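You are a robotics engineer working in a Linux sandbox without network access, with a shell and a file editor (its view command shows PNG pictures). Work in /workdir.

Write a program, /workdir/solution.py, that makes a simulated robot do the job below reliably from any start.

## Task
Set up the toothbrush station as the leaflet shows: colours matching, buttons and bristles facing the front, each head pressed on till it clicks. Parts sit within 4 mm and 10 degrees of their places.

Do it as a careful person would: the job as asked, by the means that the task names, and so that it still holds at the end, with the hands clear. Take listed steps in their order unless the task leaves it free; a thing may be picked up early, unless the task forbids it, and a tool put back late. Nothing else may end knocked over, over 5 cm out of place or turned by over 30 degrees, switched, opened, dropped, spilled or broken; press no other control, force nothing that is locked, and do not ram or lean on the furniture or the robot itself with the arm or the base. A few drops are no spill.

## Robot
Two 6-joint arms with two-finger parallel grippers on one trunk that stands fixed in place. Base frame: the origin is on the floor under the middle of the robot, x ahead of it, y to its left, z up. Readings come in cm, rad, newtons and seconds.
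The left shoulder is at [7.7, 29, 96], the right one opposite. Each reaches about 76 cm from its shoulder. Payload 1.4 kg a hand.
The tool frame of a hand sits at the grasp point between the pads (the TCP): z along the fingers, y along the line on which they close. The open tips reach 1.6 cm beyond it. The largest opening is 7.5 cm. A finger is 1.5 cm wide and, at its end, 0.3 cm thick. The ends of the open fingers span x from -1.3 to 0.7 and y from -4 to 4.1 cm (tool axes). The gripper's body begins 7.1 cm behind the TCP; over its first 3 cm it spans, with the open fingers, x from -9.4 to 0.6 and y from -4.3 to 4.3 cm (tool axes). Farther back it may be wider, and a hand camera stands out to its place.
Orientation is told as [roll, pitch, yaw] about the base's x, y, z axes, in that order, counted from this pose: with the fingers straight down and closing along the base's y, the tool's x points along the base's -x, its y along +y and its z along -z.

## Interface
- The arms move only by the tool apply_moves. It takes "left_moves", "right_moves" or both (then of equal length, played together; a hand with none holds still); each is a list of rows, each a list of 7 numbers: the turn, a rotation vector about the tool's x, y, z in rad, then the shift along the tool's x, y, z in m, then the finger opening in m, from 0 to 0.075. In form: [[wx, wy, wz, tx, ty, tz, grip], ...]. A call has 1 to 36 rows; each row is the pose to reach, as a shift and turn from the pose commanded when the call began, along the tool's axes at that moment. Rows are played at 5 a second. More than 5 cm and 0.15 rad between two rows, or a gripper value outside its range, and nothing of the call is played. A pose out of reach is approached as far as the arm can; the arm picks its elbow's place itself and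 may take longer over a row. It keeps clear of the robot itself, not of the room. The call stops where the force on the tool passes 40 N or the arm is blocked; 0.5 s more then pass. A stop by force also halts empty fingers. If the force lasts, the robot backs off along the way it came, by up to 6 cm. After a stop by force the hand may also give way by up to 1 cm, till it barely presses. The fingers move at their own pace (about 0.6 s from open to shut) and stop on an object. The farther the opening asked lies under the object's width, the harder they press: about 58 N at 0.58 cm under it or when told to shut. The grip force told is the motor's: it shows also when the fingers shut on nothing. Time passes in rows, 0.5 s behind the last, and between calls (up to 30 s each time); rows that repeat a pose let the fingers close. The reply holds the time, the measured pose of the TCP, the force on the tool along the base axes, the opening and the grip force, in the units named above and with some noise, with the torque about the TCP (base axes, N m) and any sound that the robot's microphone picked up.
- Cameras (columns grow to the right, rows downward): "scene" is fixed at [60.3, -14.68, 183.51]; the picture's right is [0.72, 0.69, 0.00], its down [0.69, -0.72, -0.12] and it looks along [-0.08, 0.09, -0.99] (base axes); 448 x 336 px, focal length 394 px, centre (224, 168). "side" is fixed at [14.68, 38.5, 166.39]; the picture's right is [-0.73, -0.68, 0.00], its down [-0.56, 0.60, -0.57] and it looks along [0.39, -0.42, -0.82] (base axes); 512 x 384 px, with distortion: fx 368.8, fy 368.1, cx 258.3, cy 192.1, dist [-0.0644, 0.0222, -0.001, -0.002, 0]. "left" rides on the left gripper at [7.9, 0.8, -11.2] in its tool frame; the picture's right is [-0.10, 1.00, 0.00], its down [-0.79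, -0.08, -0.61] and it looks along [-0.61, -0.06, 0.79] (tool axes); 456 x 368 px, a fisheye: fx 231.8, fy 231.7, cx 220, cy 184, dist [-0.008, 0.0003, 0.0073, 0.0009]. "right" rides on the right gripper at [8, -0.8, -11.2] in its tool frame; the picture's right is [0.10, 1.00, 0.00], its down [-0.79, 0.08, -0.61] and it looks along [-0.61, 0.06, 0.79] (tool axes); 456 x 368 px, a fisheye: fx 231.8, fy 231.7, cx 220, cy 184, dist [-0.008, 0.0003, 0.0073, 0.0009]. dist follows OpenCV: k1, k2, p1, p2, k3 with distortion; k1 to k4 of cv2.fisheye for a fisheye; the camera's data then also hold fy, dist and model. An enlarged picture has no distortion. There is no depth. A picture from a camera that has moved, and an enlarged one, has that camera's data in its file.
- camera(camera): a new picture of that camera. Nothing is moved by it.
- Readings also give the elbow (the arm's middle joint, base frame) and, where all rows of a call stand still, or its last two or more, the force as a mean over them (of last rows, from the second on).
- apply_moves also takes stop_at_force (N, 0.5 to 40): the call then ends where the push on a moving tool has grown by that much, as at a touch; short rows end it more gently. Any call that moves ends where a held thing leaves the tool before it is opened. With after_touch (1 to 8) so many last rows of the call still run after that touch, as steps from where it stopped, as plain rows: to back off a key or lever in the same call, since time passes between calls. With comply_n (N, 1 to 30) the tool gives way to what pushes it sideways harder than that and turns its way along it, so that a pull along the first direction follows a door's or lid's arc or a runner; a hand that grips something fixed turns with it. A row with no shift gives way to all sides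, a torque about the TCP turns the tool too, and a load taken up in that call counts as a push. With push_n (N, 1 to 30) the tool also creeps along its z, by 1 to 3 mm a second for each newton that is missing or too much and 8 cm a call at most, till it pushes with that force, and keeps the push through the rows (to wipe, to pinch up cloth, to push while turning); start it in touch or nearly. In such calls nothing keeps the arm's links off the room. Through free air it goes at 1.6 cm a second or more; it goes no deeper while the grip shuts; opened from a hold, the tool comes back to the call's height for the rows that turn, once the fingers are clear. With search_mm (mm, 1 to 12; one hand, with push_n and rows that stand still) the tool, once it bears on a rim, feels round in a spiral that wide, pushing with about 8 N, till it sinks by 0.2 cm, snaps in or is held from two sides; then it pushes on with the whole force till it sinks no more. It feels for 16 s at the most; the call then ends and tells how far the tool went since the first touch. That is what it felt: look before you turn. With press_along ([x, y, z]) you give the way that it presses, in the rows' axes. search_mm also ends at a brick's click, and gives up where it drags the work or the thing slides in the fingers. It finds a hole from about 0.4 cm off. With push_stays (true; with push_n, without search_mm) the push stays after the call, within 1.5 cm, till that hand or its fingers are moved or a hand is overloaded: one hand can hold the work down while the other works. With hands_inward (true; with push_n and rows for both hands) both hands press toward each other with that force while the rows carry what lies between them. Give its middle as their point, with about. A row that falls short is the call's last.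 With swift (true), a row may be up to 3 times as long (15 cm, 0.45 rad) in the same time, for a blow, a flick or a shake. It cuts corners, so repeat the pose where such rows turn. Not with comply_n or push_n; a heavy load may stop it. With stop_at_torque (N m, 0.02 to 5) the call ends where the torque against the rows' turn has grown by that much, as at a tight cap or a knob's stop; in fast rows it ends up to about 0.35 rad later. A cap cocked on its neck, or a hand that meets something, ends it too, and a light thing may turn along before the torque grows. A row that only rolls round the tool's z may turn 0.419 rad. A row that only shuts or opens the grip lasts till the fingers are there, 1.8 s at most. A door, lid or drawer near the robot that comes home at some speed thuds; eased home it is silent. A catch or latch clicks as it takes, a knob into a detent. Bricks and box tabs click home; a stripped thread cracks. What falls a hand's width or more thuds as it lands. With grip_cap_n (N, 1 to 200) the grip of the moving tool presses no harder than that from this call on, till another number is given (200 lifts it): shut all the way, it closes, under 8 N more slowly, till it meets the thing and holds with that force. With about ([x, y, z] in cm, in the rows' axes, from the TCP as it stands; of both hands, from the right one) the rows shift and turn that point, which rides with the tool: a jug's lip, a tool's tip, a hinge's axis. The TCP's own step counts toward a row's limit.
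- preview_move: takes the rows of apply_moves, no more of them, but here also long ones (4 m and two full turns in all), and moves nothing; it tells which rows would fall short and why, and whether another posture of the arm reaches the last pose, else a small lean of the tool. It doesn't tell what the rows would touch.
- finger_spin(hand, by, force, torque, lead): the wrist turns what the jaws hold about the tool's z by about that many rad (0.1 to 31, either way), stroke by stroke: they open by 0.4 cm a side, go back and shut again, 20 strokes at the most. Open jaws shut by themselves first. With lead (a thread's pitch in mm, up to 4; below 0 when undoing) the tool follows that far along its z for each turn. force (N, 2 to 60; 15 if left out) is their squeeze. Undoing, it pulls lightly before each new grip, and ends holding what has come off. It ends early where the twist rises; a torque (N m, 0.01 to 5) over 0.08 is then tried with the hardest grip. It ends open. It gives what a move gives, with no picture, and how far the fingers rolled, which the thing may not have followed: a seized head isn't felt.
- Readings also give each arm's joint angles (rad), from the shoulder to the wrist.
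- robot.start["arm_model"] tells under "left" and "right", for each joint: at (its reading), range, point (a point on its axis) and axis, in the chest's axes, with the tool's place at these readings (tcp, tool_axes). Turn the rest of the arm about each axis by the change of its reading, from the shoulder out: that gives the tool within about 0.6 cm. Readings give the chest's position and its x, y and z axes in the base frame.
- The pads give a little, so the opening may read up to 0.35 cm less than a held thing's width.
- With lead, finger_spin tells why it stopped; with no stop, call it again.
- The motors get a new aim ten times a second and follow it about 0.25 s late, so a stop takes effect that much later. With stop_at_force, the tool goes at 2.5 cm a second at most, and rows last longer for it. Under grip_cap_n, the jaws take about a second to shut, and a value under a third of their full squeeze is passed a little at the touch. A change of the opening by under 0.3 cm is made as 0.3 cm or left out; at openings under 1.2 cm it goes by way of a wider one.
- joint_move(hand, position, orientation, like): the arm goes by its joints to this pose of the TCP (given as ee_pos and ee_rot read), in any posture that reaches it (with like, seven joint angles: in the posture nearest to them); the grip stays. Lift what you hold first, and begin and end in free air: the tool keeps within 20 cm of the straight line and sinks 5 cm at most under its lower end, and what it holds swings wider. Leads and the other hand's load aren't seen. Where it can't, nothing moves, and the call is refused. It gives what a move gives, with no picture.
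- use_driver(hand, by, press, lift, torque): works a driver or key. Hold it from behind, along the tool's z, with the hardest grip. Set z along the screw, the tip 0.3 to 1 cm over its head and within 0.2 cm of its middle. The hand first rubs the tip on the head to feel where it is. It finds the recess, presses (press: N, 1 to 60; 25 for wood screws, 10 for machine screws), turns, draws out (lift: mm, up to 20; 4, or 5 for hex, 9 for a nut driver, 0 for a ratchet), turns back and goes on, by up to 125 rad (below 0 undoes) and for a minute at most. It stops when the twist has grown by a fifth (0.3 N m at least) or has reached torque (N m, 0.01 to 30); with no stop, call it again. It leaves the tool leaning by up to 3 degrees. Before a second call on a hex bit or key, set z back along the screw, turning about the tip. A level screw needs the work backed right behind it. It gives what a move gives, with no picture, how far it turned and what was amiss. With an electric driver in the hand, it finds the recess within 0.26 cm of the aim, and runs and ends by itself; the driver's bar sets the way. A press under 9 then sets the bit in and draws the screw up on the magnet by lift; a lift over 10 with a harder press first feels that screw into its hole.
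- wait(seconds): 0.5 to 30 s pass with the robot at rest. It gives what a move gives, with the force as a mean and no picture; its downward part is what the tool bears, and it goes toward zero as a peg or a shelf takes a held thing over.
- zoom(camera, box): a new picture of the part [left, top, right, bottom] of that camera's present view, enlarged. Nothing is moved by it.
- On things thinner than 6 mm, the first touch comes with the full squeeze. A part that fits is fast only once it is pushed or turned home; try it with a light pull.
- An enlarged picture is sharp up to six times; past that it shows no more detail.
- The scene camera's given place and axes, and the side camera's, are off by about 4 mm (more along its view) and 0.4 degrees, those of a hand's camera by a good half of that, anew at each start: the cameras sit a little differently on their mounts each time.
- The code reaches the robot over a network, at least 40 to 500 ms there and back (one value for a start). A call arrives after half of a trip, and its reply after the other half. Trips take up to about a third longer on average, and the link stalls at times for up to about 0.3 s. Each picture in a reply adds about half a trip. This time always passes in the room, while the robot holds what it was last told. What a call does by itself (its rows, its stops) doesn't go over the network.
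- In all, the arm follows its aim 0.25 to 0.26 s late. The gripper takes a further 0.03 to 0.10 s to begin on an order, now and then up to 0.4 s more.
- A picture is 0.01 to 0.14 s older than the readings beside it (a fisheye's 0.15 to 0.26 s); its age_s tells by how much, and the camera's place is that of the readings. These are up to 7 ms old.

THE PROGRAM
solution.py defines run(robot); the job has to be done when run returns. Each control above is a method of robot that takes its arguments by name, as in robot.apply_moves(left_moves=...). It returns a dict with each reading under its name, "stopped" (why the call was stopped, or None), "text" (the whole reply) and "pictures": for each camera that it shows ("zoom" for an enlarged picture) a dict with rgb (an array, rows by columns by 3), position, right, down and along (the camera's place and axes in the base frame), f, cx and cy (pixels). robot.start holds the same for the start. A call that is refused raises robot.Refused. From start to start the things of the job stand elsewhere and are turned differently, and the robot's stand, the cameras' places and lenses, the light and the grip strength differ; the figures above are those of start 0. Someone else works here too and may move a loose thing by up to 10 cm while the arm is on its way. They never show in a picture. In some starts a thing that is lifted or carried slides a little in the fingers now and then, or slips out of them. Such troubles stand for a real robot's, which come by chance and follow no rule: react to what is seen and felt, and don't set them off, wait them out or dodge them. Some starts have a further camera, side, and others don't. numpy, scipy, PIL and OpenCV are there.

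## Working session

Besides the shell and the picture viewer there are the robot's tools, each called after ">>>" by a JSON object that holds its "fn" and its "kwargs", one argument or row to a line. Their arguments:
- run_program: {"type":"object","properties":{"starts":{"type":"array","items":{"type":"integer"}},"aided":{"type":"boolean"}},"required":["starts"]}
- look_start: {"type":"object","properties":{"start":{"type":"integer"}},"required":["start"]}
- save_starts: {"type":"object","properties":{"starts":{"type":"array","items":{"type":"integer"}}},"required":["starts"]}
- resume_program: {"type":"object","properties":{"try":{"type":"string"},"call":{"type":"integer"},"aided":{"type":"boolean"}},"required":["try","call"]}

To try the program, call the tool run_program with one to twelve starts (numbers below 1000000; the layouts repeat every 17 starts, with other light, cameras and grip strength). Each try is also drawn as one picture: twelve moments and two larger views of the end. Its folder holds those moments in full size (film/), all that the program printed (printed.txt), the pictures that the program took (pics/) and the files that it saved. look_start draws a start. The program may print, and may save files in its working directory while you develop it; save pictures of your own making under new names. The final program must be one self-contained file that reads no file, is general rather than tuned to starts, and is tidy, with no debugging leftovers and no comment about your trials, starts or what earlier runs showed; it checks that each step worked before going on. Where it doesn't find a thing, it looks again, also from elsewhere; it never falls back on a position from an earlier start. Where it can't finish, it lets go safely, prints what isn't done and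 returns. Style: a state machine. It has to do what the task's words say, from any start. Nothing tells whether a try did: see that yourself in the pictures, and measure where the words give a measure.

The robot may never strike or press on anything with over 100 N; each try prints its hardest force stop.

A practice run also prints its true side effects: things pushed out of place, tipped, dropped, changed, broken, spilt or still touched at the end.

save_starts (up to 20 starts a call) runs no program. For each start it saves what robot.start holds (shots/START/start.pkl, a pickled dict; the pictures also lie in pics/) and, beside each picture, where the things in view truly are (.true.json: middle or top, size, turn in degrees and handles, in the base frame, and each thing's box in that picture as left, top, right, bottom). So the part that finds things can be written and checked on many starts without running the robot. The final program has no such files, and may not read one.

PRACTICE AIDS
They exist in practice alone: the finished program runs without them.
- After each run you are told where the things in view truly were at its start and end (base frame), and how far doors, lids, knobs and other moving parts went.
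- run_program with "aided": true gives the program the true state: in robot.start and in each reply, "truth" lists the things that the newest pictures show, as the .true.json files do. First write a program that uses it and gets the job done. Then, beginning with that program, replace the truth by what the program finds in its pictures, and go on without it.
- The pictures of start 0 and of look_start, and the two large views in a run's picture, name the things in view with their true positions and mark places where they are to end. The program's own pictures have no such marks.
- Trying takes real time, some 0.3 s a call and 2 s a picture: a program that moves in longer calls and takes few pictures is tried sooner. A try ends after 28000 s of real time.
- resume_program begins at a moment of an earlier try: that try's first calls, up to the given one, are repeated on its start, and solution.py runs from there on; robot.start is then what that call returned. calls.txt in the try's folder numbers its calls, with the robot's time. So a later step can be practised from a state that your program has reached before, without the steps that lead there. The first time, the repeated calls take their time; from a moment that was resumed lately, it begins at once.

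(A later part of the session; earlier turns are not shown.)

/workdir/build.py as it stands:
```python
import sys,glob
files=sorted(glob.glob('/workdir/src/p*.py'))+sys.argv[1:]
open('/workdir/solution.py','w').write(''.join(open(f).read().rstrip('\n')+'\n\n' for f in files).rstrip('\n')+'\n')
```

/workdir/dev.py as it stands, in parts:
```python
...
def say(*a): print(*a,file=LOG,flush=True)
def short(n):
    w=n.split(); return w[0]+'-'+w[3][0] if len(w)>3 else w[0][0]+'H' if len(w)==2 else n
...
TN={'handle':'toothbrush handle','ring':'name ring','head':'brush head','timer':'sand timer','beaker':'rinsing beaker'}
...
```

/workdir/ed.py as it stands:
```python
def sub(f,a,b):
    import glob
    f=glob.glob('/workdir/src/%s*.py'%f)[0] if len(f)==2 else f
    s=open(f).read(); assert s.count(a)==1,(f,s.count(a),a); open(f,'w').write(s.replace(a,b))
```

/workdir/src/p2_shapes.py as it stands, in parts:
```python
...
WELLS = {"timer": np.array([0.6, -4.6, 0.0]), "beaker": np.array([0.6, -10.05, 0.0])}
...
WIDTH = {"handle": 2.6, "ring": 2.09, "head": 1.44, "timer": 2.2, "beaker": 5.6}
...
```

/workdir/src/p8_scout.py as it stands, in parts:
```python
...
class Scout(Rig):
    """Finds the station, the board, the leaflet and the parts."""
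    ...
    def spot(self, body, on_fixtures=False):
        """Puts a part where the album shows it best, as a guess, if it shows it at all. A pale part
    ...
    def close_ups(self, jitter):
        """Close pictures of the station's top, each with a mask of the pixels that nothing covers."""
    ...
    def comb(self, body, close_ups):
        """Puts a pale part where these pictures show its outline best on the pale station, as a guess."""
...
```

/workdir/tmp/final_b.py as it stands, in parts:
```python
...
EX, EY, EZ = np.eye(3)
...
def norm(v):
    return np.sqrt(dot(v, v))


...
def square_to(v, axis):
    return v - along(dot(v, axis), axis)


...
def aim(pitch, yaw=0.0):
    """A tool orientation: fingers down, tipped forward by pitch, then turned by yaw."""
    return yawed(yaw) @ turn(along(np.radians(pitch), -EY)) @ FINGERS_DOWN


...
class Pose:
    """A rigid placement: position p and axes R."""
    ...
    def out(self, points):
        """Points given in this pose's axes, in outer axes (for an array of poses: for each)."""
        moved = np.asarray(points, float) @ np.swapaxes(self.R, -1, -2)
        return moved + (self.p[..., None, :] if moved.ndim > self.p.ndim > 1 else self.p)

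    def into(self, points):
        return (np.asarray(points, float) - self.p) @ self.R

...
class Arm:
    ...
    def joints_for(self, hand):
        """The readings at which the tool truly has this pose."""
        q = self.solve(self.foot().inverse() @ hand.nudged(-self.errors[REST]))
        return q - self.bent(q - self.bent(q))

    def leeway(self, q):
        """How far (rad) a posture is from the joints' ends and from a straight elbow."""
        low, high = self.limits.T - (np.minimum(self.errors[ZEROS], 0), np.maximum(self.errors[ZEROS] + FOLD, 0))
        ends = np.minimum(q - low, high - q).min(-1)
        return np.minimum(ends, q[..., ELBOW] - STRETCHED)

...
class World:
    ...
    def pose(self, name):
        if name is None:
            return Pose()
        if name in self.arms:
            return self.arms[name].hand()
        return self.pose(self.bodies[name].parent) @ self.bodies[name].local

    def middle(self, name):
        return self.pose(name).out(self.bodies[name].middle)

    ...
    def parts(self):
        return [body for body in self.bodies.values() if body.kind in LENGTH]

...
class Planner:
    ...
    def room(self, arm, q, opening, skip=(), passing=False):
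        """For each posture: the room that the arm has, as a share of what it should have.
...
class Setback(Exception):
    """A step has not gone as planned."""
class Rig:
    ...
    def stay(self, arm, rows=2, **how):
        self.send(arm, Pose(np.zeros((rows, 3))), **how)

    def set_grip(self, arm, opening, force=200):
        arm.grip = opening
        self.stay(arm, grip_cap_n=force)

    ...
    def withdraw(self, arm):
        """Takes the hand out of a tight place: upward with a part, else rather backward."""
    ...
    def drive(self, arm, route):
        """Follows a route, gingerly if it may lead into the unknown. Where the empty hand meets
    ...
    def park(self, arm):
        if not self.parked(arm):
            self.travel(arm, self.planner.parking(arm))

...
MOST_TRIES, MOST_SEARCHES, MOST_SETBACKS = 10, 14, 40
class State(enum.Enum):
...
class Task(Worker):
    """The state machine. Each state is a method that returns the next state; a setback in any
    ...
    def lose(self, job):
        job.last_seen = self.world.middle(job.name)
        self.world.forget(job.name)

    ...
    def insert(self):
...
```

```bash
cd /workdir; cat > tmp/e3.py <<'EOF'
import sys; sys.path.insert(0,'/workdir')
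from ed import sub
sub('pa','''        self.spot(job.part, on_fixtures=job.searches > 4 and phase > 1)
        return State.CHOOSE
''','''        if phase == 3 and job.part.colour == "pale":
            self.comb(job.part, list(self.close_ups(0.02 * job.searches)))
        if job.name not in world.bodies:
            self.spot(job.part, on_fixtures=job.searches > 4 and phase > 1)
        return State.CHOOSE
''')
sub('p8','if score > 0.2:','if score > 0.35:')
EOF
python3 tmp/e3.py; cat dev.py; cat xdrop.py; cat x5.py
```

```text
import pickle,time,traceback
np.set_printoptions(precision=2,suppress=True,linewidth=250)
LOG=open('log.txt','w'); STATE={'call':0,'pic':0,'truth':None,'t0':time.time(),'data':None,'M':{}}
def say(*a): print(*a,file=LOG,flush=True)
def short(n):
    w=n.split(); return w[0]+'-'+w[3][0] if len(w)>3 else w[0][0]+'H' if len(w)==2 else n
class Tap:
    def __init__(s,r): s.r=r; s.start=r.start; s.Refused=r.Refused
    def __getattr__(s,k):
        def f(**kw):
            r=getattr(s.r,k)(**kw); STATE['call']+=1; STATE['reply']=r
            if 'truth' in r and r.get('pictures'): STATE['truth']=r['truth']
            if k=='zoom': STATE['data']=r['pictures']['zoom']
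            if k in('apply_moves','wait'):
                h='left' if 'left_moves' in kw else 'right'; rows=kw.get(h+'_moves',[[0]*7])
                extra={a:b for a,b in r.items() if not a.startswith(('left_','right_','chest','stopped in')) and 'allow a turn' not in a and a not in('t','text','pictures','stopped','truth')}
                say('  #%d t%.0f %s n%d d%.2f g%.2f'%(STATE['call'],r['t'],h[0],len(rows),100*norm(np.array(rows[-1][3:6])),100*rows[-1][6]),{a:b for a,b in kw.items() if 'moves' not in a} or '',np.array(r[h+'_ee_pos']),'F',np.array(r[h+'_force']),'op',r[h+'_opening'],r[h+'_grasp_force'],('STOP '+r['stopped'][:75]) if r['stopped'] else '',extra or '',('TEXT '+r['text'][-200:].replace('\n',' | ')) if 'click' in r['text'] or 'thud' in r['text'] else '')
            return r
        return f
def snapshot(W):
    return dict(arms={h:(a.q.copy(),a.errors.copy(),a.opening) for h,a in W.arms.items()},cov=W.cov.astype(np.float32),slots=dict(W.slots),bodies=[(b.name,b.kind,b.colour,b.parent,b.local.p.copy(),b.local.R.copy(),b.sure) for b in W.bodies.values()])
_mi=Match.__init__
def _m_init(s,middle=None,information=None,pull=None,edges=(),good=(),blended=(),whole=1,surprise=0.0,marking=0.0):
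    _mi(s,middle,information,pull,edges,good,blended,whole,surprise,marking); s.marking=marking; k=np.logical_or(good,np.logical_not(blended))
    s.edges,s.good,s.surprise=(edges[k],good[k],surprise) if len(edges) else ((),(),0)
Match.__init__=_m_init
TN={'handle':'toothbrush handle','ring':'name ring','head':'brush head','timer':'sand timer','beaker':'rinsing beaker'}
def versus(W,n):
    T=STATE['truth']; b=W.bodies.get(n)
    if not T or b is None or b.kind not in TN: return ''
    T=T['things'] if isinstance(T,dict) else T
    for t in T:
        if t['name']=='toothbrush station': STATE['st']=np.array(t['centre'])+(0,0,1.5)
    c=[t for t in T if t['name']==TN[b.kind]]
    if 'st' not in STATE or not c: return ''
    m=W.pose('station').into(W.middle(n))+STATE['st']; t=min(c,key=lambda t:norm(np.array(t['centre'])-m)); P=W.pose('station').inverse()@W.pose(n)
    return 'T%s yaw %.0f/%.0f tilt %.0f/%.0f'%(np.round(10*(m-t['centre'])).astype(int),heading(P.R[:,0]),wrapped(t['yaw']+90),angle_between(P.axis,EZ),t['tilt'])
_wm=World.measure
def _measure(self,picture,arm,name,*a,**k):
    e=self.eye(arm); m=_wm(self,picture,arm,name,*a,**k); name=='fingers' and say('fingers',arm.side,'%.2f/%.1f/%d'%(m.quality,m.surprise,len(m.edges)),(arm.eye_in_hand()@arm.mount.inverse()).p); e2=picture.eye; picture.eye=e
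    if len(m.edges): m.px=picture.project(m.edges.place)
    picture.eye=e2; STATE['M'][name]=m; return m
World.measure=_measure
_look=Rig.look
def _l(self,arm,points):
    p=_look(self,arm,points); STATE['pic']+=1; p.number=STATE['pic']
    d={k:v for k,v in STATE['data'].items() if k!='rgb'}
    pickle.dump((arm.side,STATE['call'],d,snapshot(self.world),STATE['truth']),open('s%03d.pkl'%p.number,'wb')); cv2.imwrite('s%03d.png'%p.number,STATE['data']['rgb'][:,:,::-1])
    return p
Rig.look=_l
_rm=Rig.measure
def _m(self,arm,p,names,*a,**k):
    W=self.world; before=arm.hand(); mid={n:W.middle(n)-W.pose('station').p for n in names if n in W.bodies and 'station' in W.bodies}
    STATE['M']=M={}; out=_rm(self,arm,p,names,*a,**k); d=before.to(arm.hand())
    say('v%03d #%d'%(p.number,STATE['call']),arm.side[0],'f%d'%p.f,'hand %.2f %.2f'%(norm(d[:3]),np.degrees(norm(d[3:]))),' '.join('%s%s:%.2f/%.0f/%d'%('*'*(n in names),short(n),m.quality,m.surprise,len(m.edges)) for n,m in M.items() if len(m.edges) or n in names),' '.join('%s d%s %s'%(short(n),np.round(10*(W.middle(n)-W.pose('station').p-c),1),versus(W,n)) for n,c in mid.items() if n in W.bodies and n not in('station','board')))
    im=cv2.resize(np.uint8(np.clip(p.rgb[:,:,::-1]*255,0,255)),None,fx=1.5,fy=1.5,interpolation=cv2.INTER_CUBIC)
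    for m in M.values():
        for u,g in zip(getattr(m,'px',()),m.good):
            cv2.circle(im,tuple(np.round(((u+.5)*1.5-.5)*16).astype(int)),16,((0,255,0) if m.ok else (255,255,0)) if g else (0,0,255),-1,cv2.LINE_AA,4)
    cv2.imwrite('v%03d.jpg'%p.number,im); return out
Rig.measure=_m
_send=Rig.send; FORCES=[]
def _s(self,arm,rows,**how):
    cmd=arm.solve(arm.chain(arm.told)[0]@rows[-1]); _send(self,arm,rows,**how); r=STATE['reply']; h=arm.side
    FORCES.append((STATE['call'],h,cmd,arm.q.copy(),r[h+'_force'],r.get(h+'_mean force'),r[h+'_torque'],r['stopped'])); return r
Rig.send=_s
def _wrap(name):
    f=getattr(Task,name)
    def g(self):
        say('== %s'%name.upper(),'#%d'%STATE['call'],short(self.job.name) if self.job and name not in('choose','plan','finish') else '','cpu%.0f real%.0f'%(time.process_time(),time.time()-STATE['t0'])) if name!='choose' else 0
        try: r=f(self)
        except Setback as e: say('!!!! SETBACK',e); raise
        W=self.world; j=self.job
        if name=='plan' and r is State.FETCH:
            G=self.grasp; say('   plan',short(j.name),self.arm.side,'h%.1f p%.0f y%.0f'%(G.p[2],np.degrees(np.arctan2(norm(G.axis[:2]),-G.axis[2])),heading(G.R[:,1])-90),self.stopover and (self.stopover.p,self.stopover.axis))
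        if name in('survey','search'):
            for b in W.parts():
                if name=='survey' or b is j.part: say('   ',short(b.name),b.sure,W.middle(b.name),W.pose(b.name).axis,W.pose(b.name).R[:,0])
        if name=='survey':
            for n in('table','station','board','leaflet'):
                if n in W.bodies: say('   ',n,W.pose(n).p,heading(W.pose(n).R[:,1])-90)
        if name in('align','insert','press','release') and j.name in W.bodies: say('   misfit',np.array(self.misfit(j)),10*self.offset(j.part,self.goal(j)),'doubt %.2f'%(10*W.doubt(j.name,j.base,W.pose(j.name).p)),self.sounds,j.part.sure)
        if name=='fetch': say('   held',(j.part.local.inverse()).p,'planned',self.grasp.p,np.degrees(self.grasp.to(j.part.local.inverse())[3:]))
        if name=='review':
            say('   ',short(j.name),self.done(j),j.name in W.bodies and (np.array(self.misfit(j)),self.yaws(j)))
        return r
    setattr(Task,name,g)
for _st in State:
    if _st is not State.END: _wrap(_st.name.lower())
_nudge=Worker.nudge
def _n(self,arm,hand,**how):
    r=_nudge(self,arm,hand,**how); b=self.planner.load(arm)
    if b: say('      off',10*(self.world.pose(b.name).p-(hand@b.local).p),'rot',np.degrees(hand.to(arm.hand())[3:]))
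    return r
Worker.nudge=_n
_run=run
def run(robot):
    pickle.dump(dict(robot.start),open('start.pkl','wb'))
    try: _run(Tap(robot))
    except Exception: say(traceback.format_exc()); raise
    finally: pickle.dump(FORCES,open('forces.pkl','wb')); say('real',time.time()-STATE['t0'],'cpu',time.process_time())
MOST_SETBACKS=16
DROP={'rng':None,'n':0,'state':''}
_send2=Rig.send
def _s2(self,arm,rows,**how):
    load=self.planner.load(arm)
    if DROP['rng'] is None: DROP['rng']=np.random.default_rng(int(1000*abs(self.robot.start['left_ee_pos'][0])+100*abs(self.robot.start['right_ee_pos'][1])))
    rng=DROP['rng']; far=norm(rows.p[-1])>9
    if load and DROP['state'] in('carry','stage','fetch') and len(rows.p)>=6 and not how and DROP['n']<7 and rng.random()<(0.4 if far else 0.05):
        DROP['n']+=1; k=int(rng.integers(2,len(rows.p)-2)); R=Pose.join([rows[:k+2]]+[rows[k+1]]*2)[:36]
        g=np.where(np.arange(len(R.p))<k,0,min(WIDTH[load.kind]+1.5,7.5))
        reply=self.robot.apply_moves(**{arm.side+'_moves':np.c_[turn_of(R.R),R.p/100,g/100].round(6).tolist()}); self.note(reply)
        if reply['stopped']: arm.anchor()
        else: arm.told=arm.solve(arm.chain(arm.told)[0]@R[-1])
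        say('   INJECTED',short(load.name),'at',self.world.middle(load.name),self.world.pose(load.name).axis); self.steady=False
        try: _send2(self,arm,Pose(np.zeros((3,3))))
        except Setback: pass
        raise Setback('injected: the held thing left the tool')
    return _send2(self,arm,rows,**how)
Rig.send=_s2
def _wrap2(name):
    f=getattr(Task,name)
    def g(self): DROP['state']=name; return f(self)
    setattr(Task,name,g)
for _st in State:
    if _st is not State.END: _wrap2(_st.name.lower())
MOST_SETBACKS=14
```

```bash
cd /workdir; cat > xcomb.py <<'EOF'
MOST_SETBACKS=30; MOST_TRIES=30
X={'n':0,'rng':None,'left':{}}
_survey0=Task.survey
def _sv(self):
    r=_survey0(self); X['rng']=rng=np.random.default_rng(int(1000*abs(self.robot.start['left_ee_pos'][0])+100*abs(self.robot.start['right_ee_pos'][1])))
    say('sides',self.planner.sides)
    if rng.random()<RINGS: X['left']={'ring':3,'head':2}
    else: X['left']={'head':5}; self.jobs=[j for j in self.jobs if j.kind!='ring']; self.steps[1]=[]
    return r
Task.survey=_sv
RINGS=0.35
def drop(self):
    job,arm,W,rng=self.job,self.arm,self.world,X['rng']; S=W.pose('station'); b=job.part
    for _ in range(300):
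        high=rng.random()<0.15
        at=S.out([rng.uniform(-3.5,3.5),rng.uniform(-13,12 if high or rng.random()<0.5 else -2),0])
        if job.kind=='ring' and rng.random()<0.7: at=S.out(WELLS['beaker']+rng.normal(size=3)*(1,1,0))
        R=aim(rng.uniform(0,70),rng.uniform(-70,70)); P=Pose(R=R)@b.local; low=(P.out(b.skin)[:,2]).min()
        hand=Pose(at-square_to(P.out(b.middle),EZ)+(-low+(rng.uniform(5,18) if high else rng.uniform(1.6,4.5)))*EZ,R)
        q=arm.joints_for(hand)
        if arm.leeway(q)>0.1 and self.planner.room(arm,q[None],3.2,passing=True)[0]>0.7:
            route=self.planner.route(arm,q,arm.opening)
            if route is not None: break
    else: raise Setback('no drop pose')
    self.drive(arm,route); X['n']+=1; X['left'][job.kind]-=1; say('   INJECTED',short(job.name),'at',S.into(W.middle(job.name)),W.pose(job.name).axis)
    self.lose(job)
    try: self.set_grip(arm,WIDTH[b.kind]+1.7)
    except Setback: pass
    self.stay(arm,4); self.withdraw(arm)
    for a in self.arms.values(): self.park(a)
    T=self.robot.camera(camera='scene')['truth']; T=T['things'] if isinstance(T,dict) else T
    for t in T:
        if t['name']=='toothbrush station': STATE['st']=np.array(t['centre'])+(0,0,1.5)
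    others=[S.into(W.middle(p.name)) for p in W.parts() if p.kind==b.kind]
    for t in T:
        at=np.array(t['centre'])-STATE['st']
        if t['name']==TN[b.kind] and all(norm(at-o)>1.0 for o in others): say('   LIES',X['n'],short(job.name),at,'tilt',t['tilt'])
    return State.CHOOSE
_carry0=Task.carry
Task.carry=lambda self: drop(self) if X['left'].get(self.job.kind,0)>0 else _carry0(self)
_comb0,_best0=Scout.comb,Scout.best_pose
def _comb(self,body,pics):
    sc=_comb0(self,body,pics); W=self.world
    say('   COMB',[p.number for p,_ in pics],'%.2f'%sc,body.name in W.bodies and (W.pose('station').into(W.middle(body.name)),W.pose(body.name).axis)); return sc
Scout.comb=_comb
EOF
python3 build.py dev.py xcomb.py
```

```text
(no output)
```

>>> {"fn": "run_program", "kwargs": {
  "starts": [0,1,3,5,7,8,10,11],
  "aided": true
}}

```text
start 0: the program ran to its end; ended at 1686 s after 779 calls; force stops 0; side effects: none; picture: runs/044_start0/film.png
truly, at the start (base frame, cm): toothbrush handle middle [53.0, 26.4, 77.0], turned -90.0 degrees; name ring middle [47.0, -19.5, 76.5], turned -90.0 degrees; toothbrush handle middle [53.0, 20.2, 77.0], turned -90.0 degrees; name ring middle [59.0, -19.5, 76.5], turned -90.0 degrees; toothbrush handle middle [53.0, 32.6, 77.0], turned -90.0 degrees; name ring middle [53.0, -19.5, 76.5], turned -90.0 degrees; sand timer middle [64.8, -32.9, 78.3], turned -176.0 degrees; rinsing beaker middle [49.3, -31.9, 79.6], turned -19.0 degrees; brush head middle [58.8, -26.0, 78.9], turned -80.0 degrees; brush head middle [52.8, -26.0, 78.9], turned -98.0 degrees; brush head middle [46.8, -26.0, 78.9], turned -86.0 degrees; toothbrush station middle [52.0, -1.0, 76.7], turned -90.0 degrees; toothbrush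 board middle [53.0, -1.0, 75.4], turned -90.0 degrees
truly, at the end (base frame, cm): toothbrush handle middle [52.6, 9.4, 84.3], turned -90.0 degrees; name ring middle [52.7, -11.6, 76.6], turned -41.0 degrees; toothbrush handle middle [52.6, 4.2, 84.3], turned -89.0 degrees; name ring middle [51.3, -11.3, 77.1], turned -103.0 degrees; toothbrush handle middle [52.6, -0.8, 84.3], turned -91.0 degrees; name ring middle [54.1, -12.4, 77.3], turned -134.0 degrees; sand timer middle [64.8, -32.9, 78.3], turned -176.0 degrees; rinsing beaker middle [49.3, -31.9, 79.6], turned -19.0 degrees; brush head middle [58.8, -26.0, 78.9], turned -80.0 degrees; brush head middle [52.8, -26.0, 78.9], turned -98.0 degrees; brush head middle [46.8, -26.0, 78.9], turned -86.0 degrees; bathroom door middle [5.0, 66.9, 99.9], turned to 0.0 degrees (shut 0.0, open 100.0)
truly, parts that move: bathroom door turns from 0 (shut) to 100 (open) degrees: 0 at the start, 0 to 0 on the way, 0 at the end
Not done: ring for the teal handle, ring for the pink handle, ring for the yellow handle, head for the teal handle, head for the pink handle, head for the yellow handle, timer, beaker

start 1: the program ran to its end; ended at 1464 s after 693 calls; force stops 0; side effects: none; picture: runs/044_start1/film.png
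truly, at the start (base frame, cm): toothbrush handle middle [48.0, 36.4, 77.0], turned -90.0 degrees; name ring middle [42.0, -9.5, 76.5], turned -90.0 degrees; toothbrush handle middle [48.0, 30.2, 77.0], turned -90.0 degrees; name ring middle [54.0, -9.5, 76.5], turned -90.0 degrees; toothbrush handle middle [48.0, 42.6, 77.0], turned -90.0 degrees; name ring middle [48.0, -9.5, 76.5], turned -90.0 degrees; sand timer middle [35.4, -26.5, 78.3], turned 125.0 degrees; rinsing beaker middle [65.9, -30.4, 76.7], turned 87.0 degrees; brush head middle [53.8, -16.0, 78.9], turned -80.0 degrees; brush head middle [47.8, -16.0, 78.9], turned -98.0 degrees; brush head middle [41.8, -16.0, 78.9], turned -86.0 degrees; toothbrush station middle [47.0, 9.0, 76.7], turned -90.0 degrees; toothbrush board middle [48.0, 9.0, 75.4], turned -90.0 degrees
truly, at the end (base frame, cm): toothbrush handle middle [47.6, 19.4, 84.3], turned -89.0 degrees; name ring middle [47.6, -2.3, 76.6], turned -96.0 degrees; toothbrush handle middle [47.7, 14.3, 84.3], turned -91.0 degrees; name ring middle [47.7, 14.3, 90.1], turned -95.0 degrees; toothbrush handle middle [47.7, 9.1, 84.3], turned -91.0 degrees; name ring middle [47.0, 0.2, 76.6], turned -121.0 degrees; sand timer middle [35.4, -26.5, 78.3], turned 125.0 degrees; rinsing beaker middle [65.9, -30.4, 76.7], turned 87.0 degrees; brush head middle [53.8, -16.0, 78.9], turned -80.0 degrees; brush head middle [47.8, -16.0, 78.9], turned -98.0 degrees; brush head middle [41.8, -16.0, 78.9], turned -86.0 degrees
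truly, parts that move: bathroom door turns from 0 (shut) to 100 (open) degrees: 0 at the start, 0 to 0 on the way, 0 at the end
Not done: ring for the teal handle, ring for the yellow handle, head for the teal handle, head for the pink handle, head for the yellow handle, timer, beaker

start 3: the program ran to its end; ended at 2167 s after 859 calls; force stops 0; side effects: none; picture: runs/044_start3/film.png
truly, at the start (base frame, cm): toothbrush handle middle [43.0, 41.4, 77.0], turned -90.0 degrees; name ring middle [37.0, -4.5, 76.5], turned -90.0 degrees; toothbrush handle middle [43.0, 35.2, 77.0], turned -90.0 degrees; name ring middle [49.0, -4.5, 76.5], turned -90.0 degrees; toothbrush handle middle [43.0, 47.6, 77.0], turned -90.0 degrees; name ring middle [43.0, -4.5, 76.5], turned -90.0 degrees; sand timer middle [45.8, -17.1, 79.5], turned 89.0 degrees; rinsing beaker middle [29.4, -19.1, 78.4], turned -91.0 degrees; brush head middle [48.8, -11.0, 78.9], turned -80.0 degrees; brush head middle [42.8, -11.0, 78.9], turned -98.0 degrees; brush head middle [36.8, -11.0, 78.9], turned -86.0 degrees; toothbrush station middle [42.0, 14.0, 76.7], turned -90.0 degrees; toothbrush board middle [43.0, 14.0, 75.4], turned -90.0 degrees; toothbrush leaflet middle [73.0, 17.8, 87.3], turned -89.0 degrees
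truly, at the end (base frame, cm): toothbrush handle middle [42.7, 24.5, 84.3], turned -90.0 degrees; name ring middle [37.0, -4.5, 76.5], turned -89.0 degrees; toothbrush handle middle [42.7, 19.3, 84.3], turned -90.0 degrees; name ring middle [49.0, -4.4, 76.5], turned -88.0 degrees; toothbrush handle middle [42.7, 14.1, 84.3], turned -91.0 degrees; name ring middle [43.0, -4.4, 76.5], turned -91.0 degrees; sand timer middle [45.8, -17.1, 79.5], turned 89.0 degrees; rinsing beaker middle [29.4, -19.1, 78.4], turned -91.0 degrees; brush head middle [42.5, 24.5, 94.2], turned -95.0 degrees; brush head middle [42.5, 19.3, 94.2], turned -91.0 degrees; brush head middle [31.6, 5.4, 74.7], turned 121.0 degrees; toothbrush station middle [42.0, 14.0, 76.7], turned -90.0 degrees; toothbrush board middle [43.0, 14.0, 75.4], turned -90.0 degrees
Setback: the fingers did not shut on the head for the pink handle
Setback: stopped in row 6 (left hand): the force on the tool changed by as much as was asked; the commanded pose now lies on the row's line, as far along as the tool got
Not done: head for the yellow handle, timer, beaker

start 5: the program ran to its end; ended at 1198 s after 507 calls; force stops 0; side effects: none; picture: runs/044_start5/film.png
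truly, at the start (base frame, cm): toothbrush handle middle [43.0, 36.4, 77.0], turned -90.0 degrees; name ring middle [37.0, -9.5, 76.5], turned -90.0 degrees; toothbrush handle middle [43.0, 30.2, 77.0], turned -90.0 degrees; name ring middle [49.0, -9.5, 76.5], turned -90.0 degrees; toothbrush handle middle [43.0, 42.6, 77.0], turned -90.0 degrees; name ring middle [43.0, -9.5, 76.5], turned -90.0 degrees; sand timer middle [29.3, -24.0, 78.3], turned 11.0 degrees; rinsing beaker middle [36.8, -23.9, 79.6], turned 150.0 degrees; brush head middle [48.8, -16.0, 78.9], turned -80.0 degrees; brush head middle [42.8, -16.0, 78.9], turned -98.0 degrees; brush head middle [36.8, -16.0, 78.9], turned -86.0 degrees; toothbrush station middle [42.0, 9.0, 76.7], turned -90.0 degrees; toothbrush board middle [43.0, 9.0, 75.4], turned -90.0 degrees; toothbrush leaflet middle [69.9, 21.3, 87.3], turned -80.0 degrees
truly, at the end (base frame, cm): toothbrush handle middle [42.7, 19.4, 84.3], turned -91.0 degrees; name ring middle [43.2, -2.3, 76.6], turned -75.0 degrees; toothbrush handle middle [42.6, 14.3, 84.3], turned -91.0 degrees; name ring middle [42.7, 14.2, 90.1], turned -126.0 degrees; toothbrush handle middle [42.7, 9.1, 84.3], turned -91.0 degrees; name ring middle [43.6, -0.2, 76.6], turned -112.0 degrees; sand timer middle [29.3, -24.0, 78.3], turned 11.0 degrees; rinsing beaker middle [36.8, -23.9, 79.6], turned 150.0 degrees; brush head middle [48.8, -16.0, 78.9], turned -80.0 degrees; brush head middle [42.8, -16.0, 78.9], turned -98.0 degrees; brush head middle [36.8, -16.0, 78.9], turned -86.0 degrees; toothbrush station middle [42.0, 9.0, 76.7], turned -90.0 degrees
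Setback: stopped in row 5 (left hand): the force on the tool changed by as much as was asked; the commanded pose now lies on the row's line, as far along as the tool got
Setback: the ring for the teal handle is not where it was
Not done: ring for the teal handle, ring for the yellow handle, head for the teal handle, head for the pink handle, head for the yellow handle, timer, beaker

start 7: the program ran to its end; ended at 1862 s after 708 calls; force stops 0; side effects: none; picture: runs/044_start7/film.png
truly, at the start (base frame, cm): toothbrush handle middle [48.0, 26.4, 77.0], turned -90.0 degrees; name ring middle [42.0, -19.5, 76.5], turned -90.0 degrees; toothbrush handle middle [48.0, 20.2, 77.0], turned -90.0 degrees; name ring middle [54.0, -19.5, 76.5], turned -90.0 degrees; toothbrush handle middle [48.0, 32.6, 77.0], turned -90.0 degrees; name ring middle [48.0, -19.5, 76.5], turned -90.0 degrees; sand timer middle [34.2, -31.4, 78.3], turned -40.0 degrees; rinsing beaker middle [66.8, -29.3, 76.7], turned -84.0 degrees; brush head middle [53.8, -26.0, 78.9], turned -80.0 degrees; brush head middle [47.8, -26.0, 78.9], turned -98.0 degrees; brush head middle [41.8, -26.0, 78.9], turned -86.0 degrees; bathroom door middle [0.0, 66.9, 99.9], turned to 0.0 degrees (shut 0.0, open 100.0)
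truly, at the end (base frame, cm): toothbrush handle middle [47.7, 9.5, 84.3], turned -91.0 degrees; name ring middle [46.8, -10.4, 76.6], turned -55.0 degrees; toothbrush handle middle [47.6, 4.2, 84.3], turned -90.0 degrees; name ring middle [49.1, -11.8, 76.6], turned -109.0 degrees; toothbrush handle middle [47.5, -0.9, 84.3], turned -91.0 degrees; name ring middle [46.3, -12.4, 77.3], turned -42.0 degrees; sand timer middle [34.2, -31.4, 78.3], turned -40.0 degrees; rinsing beaker middle [66.8, -29.3, 76.7], turned -84.0 degrees; brush head middle [53.8, -26.0, 78.9], turned -80.0 degrees; brush head middle [47.8, -26.0, 78.9], turned -98.0 degrees; brush head middle [41.8, -26.0, 78.9], turned -86.0 degrees; bathroom door middle [0.0, 66.9, 99.9], turned to 0.0 degrees (shut 0.0, open 100.0)
truly, parts that move: bathroom door turns from 0 (shut) to 100 (open) degrees: 0 at the start, 0 to 0 on the way, 0 at the end
Not done: ring for the teal handle, ring for the pink handle, ring for the yellow handle, head for the teal handle, head for the pink handle, head for the yellow handle, timer, beaker

start 8: the program ran to its end; ended at 2473 s after 1154 calls; force stops 0; side effects: none; picture: runs/044_start8/film.png
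truly, at the start (base frame, cm): toothbrush handle middle [58.0, 26.4, 77.0], turned -90.0 degrees; name ring middle [52.0, -19.5, 76.5], turned -90.0 degrees; toothbrush handle middle [58.0, 20.2, 77.0], turned -90.0 degrees; name ring middle [64.0, -19.5, 76.5], turned -90.0 degrees; toothbrush handle middle [58.0, 32.6, 77.0], turned -90.0 degrees; name ring middle [58.0, -19.5, 76.5], turned -90.0 degrees; sand timer middle [44.5, -29.0, 78.3], turned 19.0 degrees; rinsing beaker middle [65.6, -34.2, 79.6], turned 5.0 degrees; brush head middle [63.8, -26.0, 78.9], turned -80.0 degrees; brush head middle [57.8, -26.0, 78.9], turned -98.0 degrees; brush head middle [51.8, -26.0, 78.9], turned -86.0 degrees; toothbrush station middle [57.0, -1.0, 76.7], turned -90.0 degrees; toothbrush board middle [58.0, -1.0, 75.4], turned -90.0 degrees
truly, at the end (base frame, cm): toothbrush handle middle [57.7, 9.5, 84.3], turned -90.0 degrees; name ring middle [52.0, -19.5, 76.5], turned -89.0 degrees; toothbrush handle middle [57.6, 4.3, 84.3], turned -90.0 degrees; name ring middle [63.9, -19.5, 76.5], turned -89.0 degrees; toothbrush handle middle [57.6, -0.8, 84.3], turned -91.0 degrees; name ring middle [57.9, -19.5, 76.5], turned -89.0 degrees; sand timer middle [57.7, -5.4, 80.5], turned 159.0 degrees; rinsing beaker middle [57.7, -11.0, 80.6], turned 95.0 degrees; brush head middle [57.4, -0.8, 94.2], turned -89.0 degrees; brush head middle [57.3, 4.3, 94.2], turned -92.0 degrees; brush head middle [57.5, 9.5, 94.2], turned -90.0 degrees; bathroom door middle [10.0, 66.9, 99.9], turned to 0.0 degrees (shut 0.0, open 100.0)
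truly, parts that move: bathroom door turns from 0 (shut) to 100 (open) degrees: 0 at the start, 0 to 0 on the way, 0 at the end
Setback: the head for the teal handle is not where it was
The station is set up.

start 10: the program ran to its end; ended at 4073 s after 1934 calls; force stops 0; side effects: none; picture: runs/044_start10/film.png
truly, at the start (base frame, cm): toothbrush handle middle [48.0, 31.4, 77.0], turned -90.0 degrees; name ring middle [42.0, -14.5, 76.5], turned -90.0 degrees; toothbrush handle middle [48.0, 25.2, 77.0], turned -90.0 degrees; name ring middle [54.0, -14.5, 76.5], turned -90.0 degrees; toothbrush handle middle [48.0, 37.6, 77.0], turned -90.0 degrees; name ring middle [48.0, -14.5, 76.5], turned -90.0 degrees; sand timer middle [51.1, -26.0, 79.5], turned 61.0 degrees; rinsing beaker middle [33.7, -16.7, 78.4], turned 9.0 degrees; brush head middle [53.8, -21.0, 78.9], turned -80.0 degrees; brush head middle [47.8, -21.0, 78.9], turned -98.0 degrees; brush head middle [41.8, -21.0, 78.9], turned -86.0 degrees; toothbrush station middle [47.0, 4.0, 76.7], turned -90.0 degrees; toothbrush board middle [48.0, 4.0, 75.4], turned -90.0 degrees
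truly, at the end (base frame, cm): toothbrush handle middle [47.6, 14.6, 84.3], turned -90.0 degrees; name ring middle [42.1, -14.4, 76.5], turned -91.0 degrees; toothbrush handle middle [47.8, 9.3, 84.3], turned -90.0 degrees; name ring middle [54.1, -14.4, 76.5], turned -88.0 degrees; toothbrush handle middle [47.8, 4.1, 84.3], turned -90.0 degrees; name ring middle [48.1, -14.4, 76.5], turned -88.0 degrees; sand timer middle [51.2, -26.0, 79.5], turned 61.0 degrees; rinsing beaker middle [33.7, -16.7, 78.4], turned 9.0 degrees; brush head middle [53.2, -18.6, 75.9], turned 135.0 degrees; brush head middle [47.6, 9.3, 94.2], turned -87.0 degrees; brush head middle [47.4, 14.6, 94.2], turned -93.0 degrees; bathroom door middle [0.0, 71.9, 99.9], turned to 0.0 degrees (shut 0.0, open 100.0)
truly, parts that move: bathroom door turns from 0 (shut) to 100 (open) degrees: 0 at the start, 0 to 0 on the way, 0 at the end
Setback: stopped in row 8 (left hand): the held thing left the tool; the commanded pose is now the measured one
Setback: stopped in row 4 (right hand): the held thing left the tool; the commanded pose is now the measured one
Not done: head for the yellow handle, timer, beaker

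start 11: the program ran to its end; ended at 2127 s after 1205 calls; force stops 0; side effects: none; picture: runs/044_start11/film.png
truly, at the start (base frame, cm): toothbrush handle middle [53.0, 41.4, 77.0], turned -90.0 degrees; name ring middle [47.0, -4.5, 76.5], turned -90.0 degrees; toothbrush handle middle [53.0, 35.2, 77.0], turned -90.0 degrees; name ring middle [59.0, -4.5, 76.5], turned -90.0 degrees; toothbrush handle middle [53.0, 47.6, 77.0], turned -90.0 degrees; name ring middle [53.0, -4.5, 76.5], turned -90.0 degrees; sand timer middle [38.7, -8.3, 75.1], turned -90.0 degrees; rinsing beaker middle [51.4, -16.6, 79.6], turned -103.0 degrees; brush head middle [58.8, -11.0, 78.9], turned -80.0 degrees; brush head middle [52.8, -11.0, 78.9], turned -98.0 degrees; brush head middle [46.8, -11.0, 78.9], turned -86.0 degrees; toothbrush station middle [52.0, 14.0, 76.7], turned -90.0 degrees; toothbrush board middle [53.0, 14.0, 75.4], turned -90.0 degrees
truly, at the end (base frame, cm): toothbrush handle middle [52.6, 24.4, 84.3], turned -90.0 degrees; name ring middle [47.0, -4.5, 76.5], turned -91.0 degrees; toothbrush handle middle [52.6, 19.2, 84.3], turned -92.0 degrees; name ring middle [59.0, -4.5, 76.5], turned -91.0 degrees; toothbrush handle middle [52.7, 14.1, 84.3], turned -91.0 degrees; name ring middle [53.0, -4.5, 76.5], turned -91.0 degrees; sand timer middle [52.6, 9.5, 80.5], turned 112.0 degrees; rinsing beaker middle [52.6, 3.9, 80.6], turned -145.0 degrees; brush head middle [52.4, 14.1, 94.2], turned -88.0 degrees; brush head middle [52.4, 19.2, 94.2], turned -88.0 degrees; brush head middle [52.4, 24.4, 94.2], turned -89.0 degrees
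Setback: the head for the teal handle is not where it was
Setback: stopped in row 7 (left hand): the held thing left the tool; the commanded pose is now the measured one
The station is set up.
```

```bash
cd /workdir; cp tmp/final_b.py solution.py; for s in 3 8 10 11; do echo "#### $s"; awk '/INJECTED/{n=0} /== SEARCH/{n++} /INJECTED|LIES|COMB|SETBACK|plan head|== FINISH/{print substr($0,1,170) "   [searches " n "]"}' runs/044_start$s/log.txt | grep -v INJECTED; done
```

```text
#### 3
   plan head-y left h3.0 p15 y-10 None   [searches 8]
   LIES 1 head-y [ 3.  -5.6  0.7] tilt 83   [searches 0]
   COMB [72, 73, 74, 75, 76, 77] 0.63 (array([ 2.92, -5.74,  1.05]), array([-0.97, -0.16,  0.17]))   [searches 3]
   plan head-y left h3.8 p45 y0 (array([50.18, 16.95, 75.21]), array([0., 0., 1.]))   [searches 4]
   plan head-y left h2.6 p15 y-10 None   [searches 5]
   LIES 2 head-y [ 1.5 -9.9 -0.1] tilt 115   [searches 0]
   COMB [98, 99, 100, 101, 102, 103] 0.68 (array([  1.54, -10.19,  -0.03]), array([-0.88, -0.04, -0.48]))   [searches 3]
   plan head-y left h3.6 p50 y90 None   [searches 4]
   LIES 3 head-y [ 1.5 -5.2  0.7] tilt 91   [searches 0]
   COMB [121, 122, 123, 124, 125, 126] 0.69 (array([ 1.38, -5.53,  0.77]), array([-1.  , -0.08, -0.01]))   [searches 3]
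   plan head-y left h3.8 p45 y80 (array([49.4 ,  3.97, 75.32]), array([0., 0., 1.]))   [searches 4]
   plan head-y left h2.6 p15 y-10 None   [searches 5]
   LIES 4 head-y [-10.4  -8.6  -3.5] tilt 91   [searches 0]
   plan head-p left h2.9 p25 y-10 None   [searches 3]
   LIES 5 head-p [ -3.  -12.6   3.7] tilt 0   [searches 0]
   plan head-p left h2.6 p15 y0 None   [searches 2]
!!!! SETBACK the fingers did not shut on the head for the pink handle   [searches 2]
   plan head-p left h2.6 p20 y-30 None   [searches 3]
   plan head-t left h2.0 p35 y-20 None   [searches 3]
   plan head-y left h5.2 p45 y-100 (array([48.45, -1.5 , 75.37]), array([0., 0., 1.]))   [searches 24]
!!!! SETBACK stopped in row 6 (left hand): the force on the tool changed by as much as was asked; the commanded pose now lies on the row's line, as far along as the tool    [searches 24]
== FINISH #858  cpu608 real2107   [searches 25]
#### 8
   plan head-t right h2.5 p55 y70 None   [searches 11]
   LIES 1 head-t [-11.  -10.9  -3.1] tilt 100   [searches 0]
   plan head-t right h3.1 p65 y70 None   [searches 2]
   LIES 2 head-t [-6.  -4.7 -2.3] tilt 91   [searches 0]
   plan head-t left h2.3 p60 y70 (array([46.09, -5.91, 75.13]), array([-1.  ,  0.05,  0.  ]))   [searches 2]
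   plan head-t left h2.5 p55 y90 None   [searches 3]
   LIES 3 head-t [ 0.  -8.6 -0.1] tilt 70   [searches 0]
   COMB [127, 128, 129, 130, 131, 132] 0.60 (array([ 0.22, -8.88, -0.18]), array([-0.8 ,  0.5 ,  0.32]))   [searches 3]
   plan head-t right h3.8 p45 y80 (array([49.02, -1.82, 75.43]), array([0., 0., 1.]))   [searches 4]
   plan head-t left h2.0 p40 y-20 None   [searches 5]
   LIES 4 head-t [-1.  -7.3  0.7] tilt 86   [searches 0]
   COMB [160, 161, 162, 163, 164, 165] 0.66 (array([-0.85, -7.15,  0.94]), array([-0.9 , -0.44,  0.03]))   [searches 3]
   plan head-t right h2.9 p30 y-20 (array([42.23, -9.12, 74.25]), array([0., 0., 1.]))   [searches 4]
   plan head-t left h2.5 p35 y-10 None   [searches 5]
   LIES 5 head-t [-2.2 -7.8  0.6] tilt 83   [searches 0]
   COMB [193, 194, 195, 196, 197, 198] 0.65 (array([-2.19, -7.95,  0.76]), array([-0.77,  0.63,  0.08]))   [searches 3]
   plan head-t right h2.0 p30 y0 (array([41.99,  0.31, 74.27]), array([0., 0., 1.]))   [searches 4]
   plan head-t right h5.2 p45 y-220 (array([44.19,  0.2 , 74.27]), array([0., 0., 1.]))   [searches 5]
!!!! SETBACK the head for the teal handle is not where it was   [searches 5]
   plan head-t left h3.8 p45 y30 (array([42.14, 15.98, 74.29]), array([0., 0., 1.]))   [searches 7]
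   plan head-t left h2.5 p30 y-20 None   [searches 8]
   plan head-p right h2.3 p55 y0 None   [searches 8]
   plan head-y right h2.4 p45 y10 None   [searches 8]
== FINISH #1153  cpu386 real2036   [searches 8]
#### 10
!!!! SETBACK stopped in row 8 (left hand): the held thing left the tool; the commanded pose is now the measured one   [searches 8]
   plan head-t right h3.2 p50 y50 None   [searches 11]
   LIES 1 head-t [-8.4  8.  -2.6] tilt 95   [searches 0]
   plan head-t left h3.4 p45 y-30 (array([37.82, 14.58, 75.21]), array([0., 0., 1.]))   [searches 3]
   plan head-t left h2.9 p30 y10 None   [searches 4]
   LIES 2 head-t [-0.5 -8.8 -0.1] tilt 67   [searches 0]
   COMB [117, 118, 119, 120, 121, 122] 0.69 (array([-0.26, -8.84, -0.12]), array([-0.56,  0.75,  0.36]))   [searches 3]
   plan head-t left h2.9 p35 y-40 (array([38.23, -4.19, 75.31]), array([0., 0., 1.]))   [searches 4]
   plan head-t left h2.6 p20 y10 None   [searches 5]
   LIES 3 head-t [-4.1 -9.2  0.4] tilt 95   [searches 0]
   COMB [152, 153, 154, 155, 156, 157] 0.71 (array([-4.2 , -9.32,  0.6 ]), array([-0.65,  0.76, -0.1 ]))   [searches 3]
   plan head-t right h3.8 p45 y-150 (array([37.81, -0.32, 75.37]), array([0., 0., 1.]))   [searches 4]
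   plan head-t left h2.6 p20 y0 None   [searches 5]
   LIES 4 head-t [-7.6  9.3 -1.5] tilt 123   [searches 0]
   plan head-t left h2.6 p80 y0 (array([55.25, 22.26, 76.51]), array([-1.  , -0.06,  0.  ]))   [searches 3]
   plan head-t left h3.8 p45 y0 (array([53.12, 20.08, 75.37]), array([0., 0., 1.]))   [searches 4]
   plan head-t left h2.6 p15 y0 None   [searches 5]
   LIES 5 head-t [-0.3 -9.3 -0.2] tilt 70   [searches 0]
   COMB [212, 213, 214, 215, 216, 217] 0.64 (array([-0.65, -9.4 ,  0.02]), array([-0.78,  0.54,  0.31]))   [searches 3]
   plan head-t left h2.9 p30 y80 None   [searches 4]
   plan head-p right h2.0 p35 y20 None   [searches 4]
   plan head-y right h3.8 p45 y-10 None   [searches 4]
!!!! SETBACK stopped in row 4 (right hand): the held thing left the tool; the commanded pose is now the measured one   [searches 4]
   plan head-y right h0.8 p135 y-130 (array([ 44.98, -18.73,  76.54]), array([0.95, 0.3 , 0.  ]))   [searches 6]
   plan head-y right h0.3 p135 y-100 (array([ 40.63, -24.56,  76.15]), array([0.97, 0.26, 0.  ]))   [searches 7]
   plan head-y right h0.9 p130 y-90 (array([ 41.09, -28.73,  76.07]), array([1.  , 0.01, 0.  ]))   [searches 8]
   plan head-y right h1.9 p110 y-90 (array([ 42.21, -18.92,  76.07]), array([ 1.  , -0.05,  0.  ]))   [searches 9]
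   plan head-y right h1.0 p110 y-90 (array([ 41.34, -18.98,  76.07]), array([0.98, 0.2 , 0.  ]))   [searches 10]
   plan head-y right h1.4 p115 y-90 (array([ 47.38, -18.83,  76.06]), array([0.99, 0.13, 0.  ]))   [searches 11]
   plan head-y right h1.8 p115 y-100 (array([ 48.7 , -17.21,  76.12]), array([ 0.96, -0.29,  0.  ]))   [searches 12]
   plan head-y right h1.4 p115 y-90 (array([ 48.71, -18.93,  76.06]), array([1.  , 0.01, 0.  ]))   [searches 13]
   plan head-y right h1.4 p115 y-90 (array([ 48.72, -17.61,  76.05]), array([1.  , 0.05, 0.  ]))   [searches 14]
   plan head-y right h1.5 p110 y-100 (array([ 48.32, -18.44,  76.11]), array([ 1.  , -0.07,  0.  ]))   [searches 15]
   plan head-y right h1.8 p115 y-90 (array([ 48.52, -17.64,  76.05]), array([ 0.98, -0.18,  0.  ]))   [searches 16]
   plan head-y right h1.8 p115 y-90 (array([ 48.96, -18.48,  76.04]), array([0.96, 0.27, 0.  ]))   [searches 17]
   plan head-y right h1.2 p135 y-100 (array([ 43.95, -23.92,  76.1 ]), array([0.99, 0.17, 0.  ]))   [searches 18]
   plan head-y right h0.8 p135 y-100 (array([ 42.88, -20.73,  76.11]), array([0.9 , 0.43, 0.  ]))   [searches 19]
   plan head-y right h0.3 p135 y-90 (array([ 44.5 , -19.32,  76.05]), array([0.96, 0.3 , 0.  ]))   [searches 20]
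   plan head-y right h1.0 p110 y-100 (array([ 42.2 , -18.19,  76.11]), array([1.  , 0.07, 0.  ]))   [searches 21]
   plan head-y right h2.0 p105 y-100 (array([ 46.6 , -18.1 ,  76.11]), array([ 1.  , -0.02,  0.  ]))   [searches 22]
   plan head-y right h2.0 p105 y-100 (array([ 46.7 , -17.58,  76.1 ]), array([ 0.99, -0.15,  0.  ]))   [searches 23]
   plan head-y right h2.0 p105 y-90 (array([ 47.63, -19.22,  76.04]), array([0.99, 0.17, 0.  ]))   [searches 24]
   plan head-y right h1.6 p120 y-90 (array([ 47.38, -18.92,  76.04]), array([0.98, 0.2 , 0.  ]))   [searches 25]
   plan head-y right h1.9 p110 y-90 (array([ 41.63, -17.55,  76.04]), array([ 0.99, -0.11,  0.  ]))   [searches 26]
   plan head-y right h1.0 p110 y-90 (array([ 40.97, -18.17,  76.04]), array([ 1.  , -0.02,  0.  ]))   [searches 27]
   plan head-y right h1.0 p110 y-90 (array([ 39.06, -18.03,  76.04]), array([ 1.  , -0.01,  0.  ]))   [searches 28]
   plan head-y right h1.8 p115 y-90 (array([ 37.84, -17.99,  76.04]), array([ 0.99, -0.15,  0.  ]))   [searches 29]
   plan head-y right h1.8 p115 y-100 (array([ 38.93, -24.38,  76.1 ]), array([0.98, 0.21, 0.  ]))   [searches 30]
   plan head-y right h1.5 p125 y-90 (array([ 39.11, -26.66,  76.03]), array([1.  , 0.06, 0.  ]))   [searches 31]
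   plan head-y right h1.4 p115 y-90 (array([ 38.69, -18.22,  76.04]), array([1., 0., 0.]))   [searches 32]
   plan head-y right h1.4 p115 y-100 (array([ 48.01, -19.74,  76.1 ]), array([0.99, 0.15, 0.  ]))   [searches 33]
   plan head-y right h1.9 p110 y-90 (array([ 48.25, -17.97,  76.04]), array([ 0.99, -0.15,  0.  ]))   [searches 34]
== FINISH #1933  cpu715 real3078   [searches 35]
#### 11
   plan head-t left h2.9 p40 y0 None   [searches 11]
   LIES 1 head-t [ 7.5 -6.9 -2.3] tilt 91   [searches 0]
   plan head-t left h0.9 p115 y-130 (array([42.79, 21.41, 76.02]), array([ 0.1 , -0.99,  0.  ]))   [searches 2]
!!!! SETBACK the head for the teal handle is not where it was   [searches 2]
   plan head-t left h3.7 p95 y-110 (array([43.69, 32.1 , 76.25]), array([ 1.  , -0.07,  0.  ]))   [searches 4]
   plan head-t left h2.9 p125 y-80 (array([47.74, 48.1 , 75.98]), array([ 0.32, -0.95,  0.  ]))   [searches 5]
   plan head-t left h2.5 p55 y-260 None   [searches 6]
   LIES 2 head-t [ 1.4 -6.5  0.8] tilt 93   [searches 0]
   COMB [127, 128, 129, 130, 131, 132] 0.55 (array([ 1.36, -6.57,  0.62]), array([-0.67, -0.74, -0.06]))   [searches 3]
   plan head-t left h2.5 p55 y0 None   [searches 4]
!!!! SETBACK stopped in row 7 (left hand): the held thing left the tool; the commanded pose is now the measured one   [searches 4]
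   COMB [155, 156, 157, 158, 159, 160] 0.62 (array([ 2.97, -7.97,  0.69]), array([-0.85, -0.53,  0.01]))   [searches 7]
   plan head-t left h3.8 p45 y40 (array([38.32, 18.12, 74.26]), array([0., 0., 1.]))   [searches 8]
   plan head-t left h2.6 p20 y-10 None   [searches 9]
   LIES 3 head-t [-1.1 -9.7 -0.1] tilt 67   [searches 0]
   COMB [189, 190, 191, 192, 193, 194] 0.64 (array([-1.08, -9.77,  0.15]), array([-0.88,  0.2 ,  0.44]))   [searches 3]
   plan head-t left h3.8 p45 y0 (array([38.4 ,  9.6 , 74.32]), array([0., 0., 1.]))   [searches 4]
   plan head-t left h2.6 p20 y10 None   [searches 5]
   LIES 4 head-t [  1.1 -10.4   1.7] tilt 0   [searches 0]
   COMB [224, 225, 226, 227, 228, 229] 0.65 (array([  1.3 , -10.47,   1.77]), array([-0., -0.,  1.]))   [searches 3]
   plan head-t left h3.0 p20 y-10 None   [searches 4]
   LIES 5 head-t [11.3 14.6 -2.6] tilt 106   [searches 0]
   plan head-t left h0.4 p130 y70 (array([34.74,  7.68, 75.02]), array([ 0.78, -0.62,  0.  ]))   [searches 3]
   plan head-t right h2.6 p80 y80 None   [searches 4]
   plan head-p left h2.7 p60 y-10 None   [searches 4]
   plan head-y left h3.4 p55 y-30 None   [searches 4]
== FINISH #1204  cpu426 real1984   [searches 4]
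```

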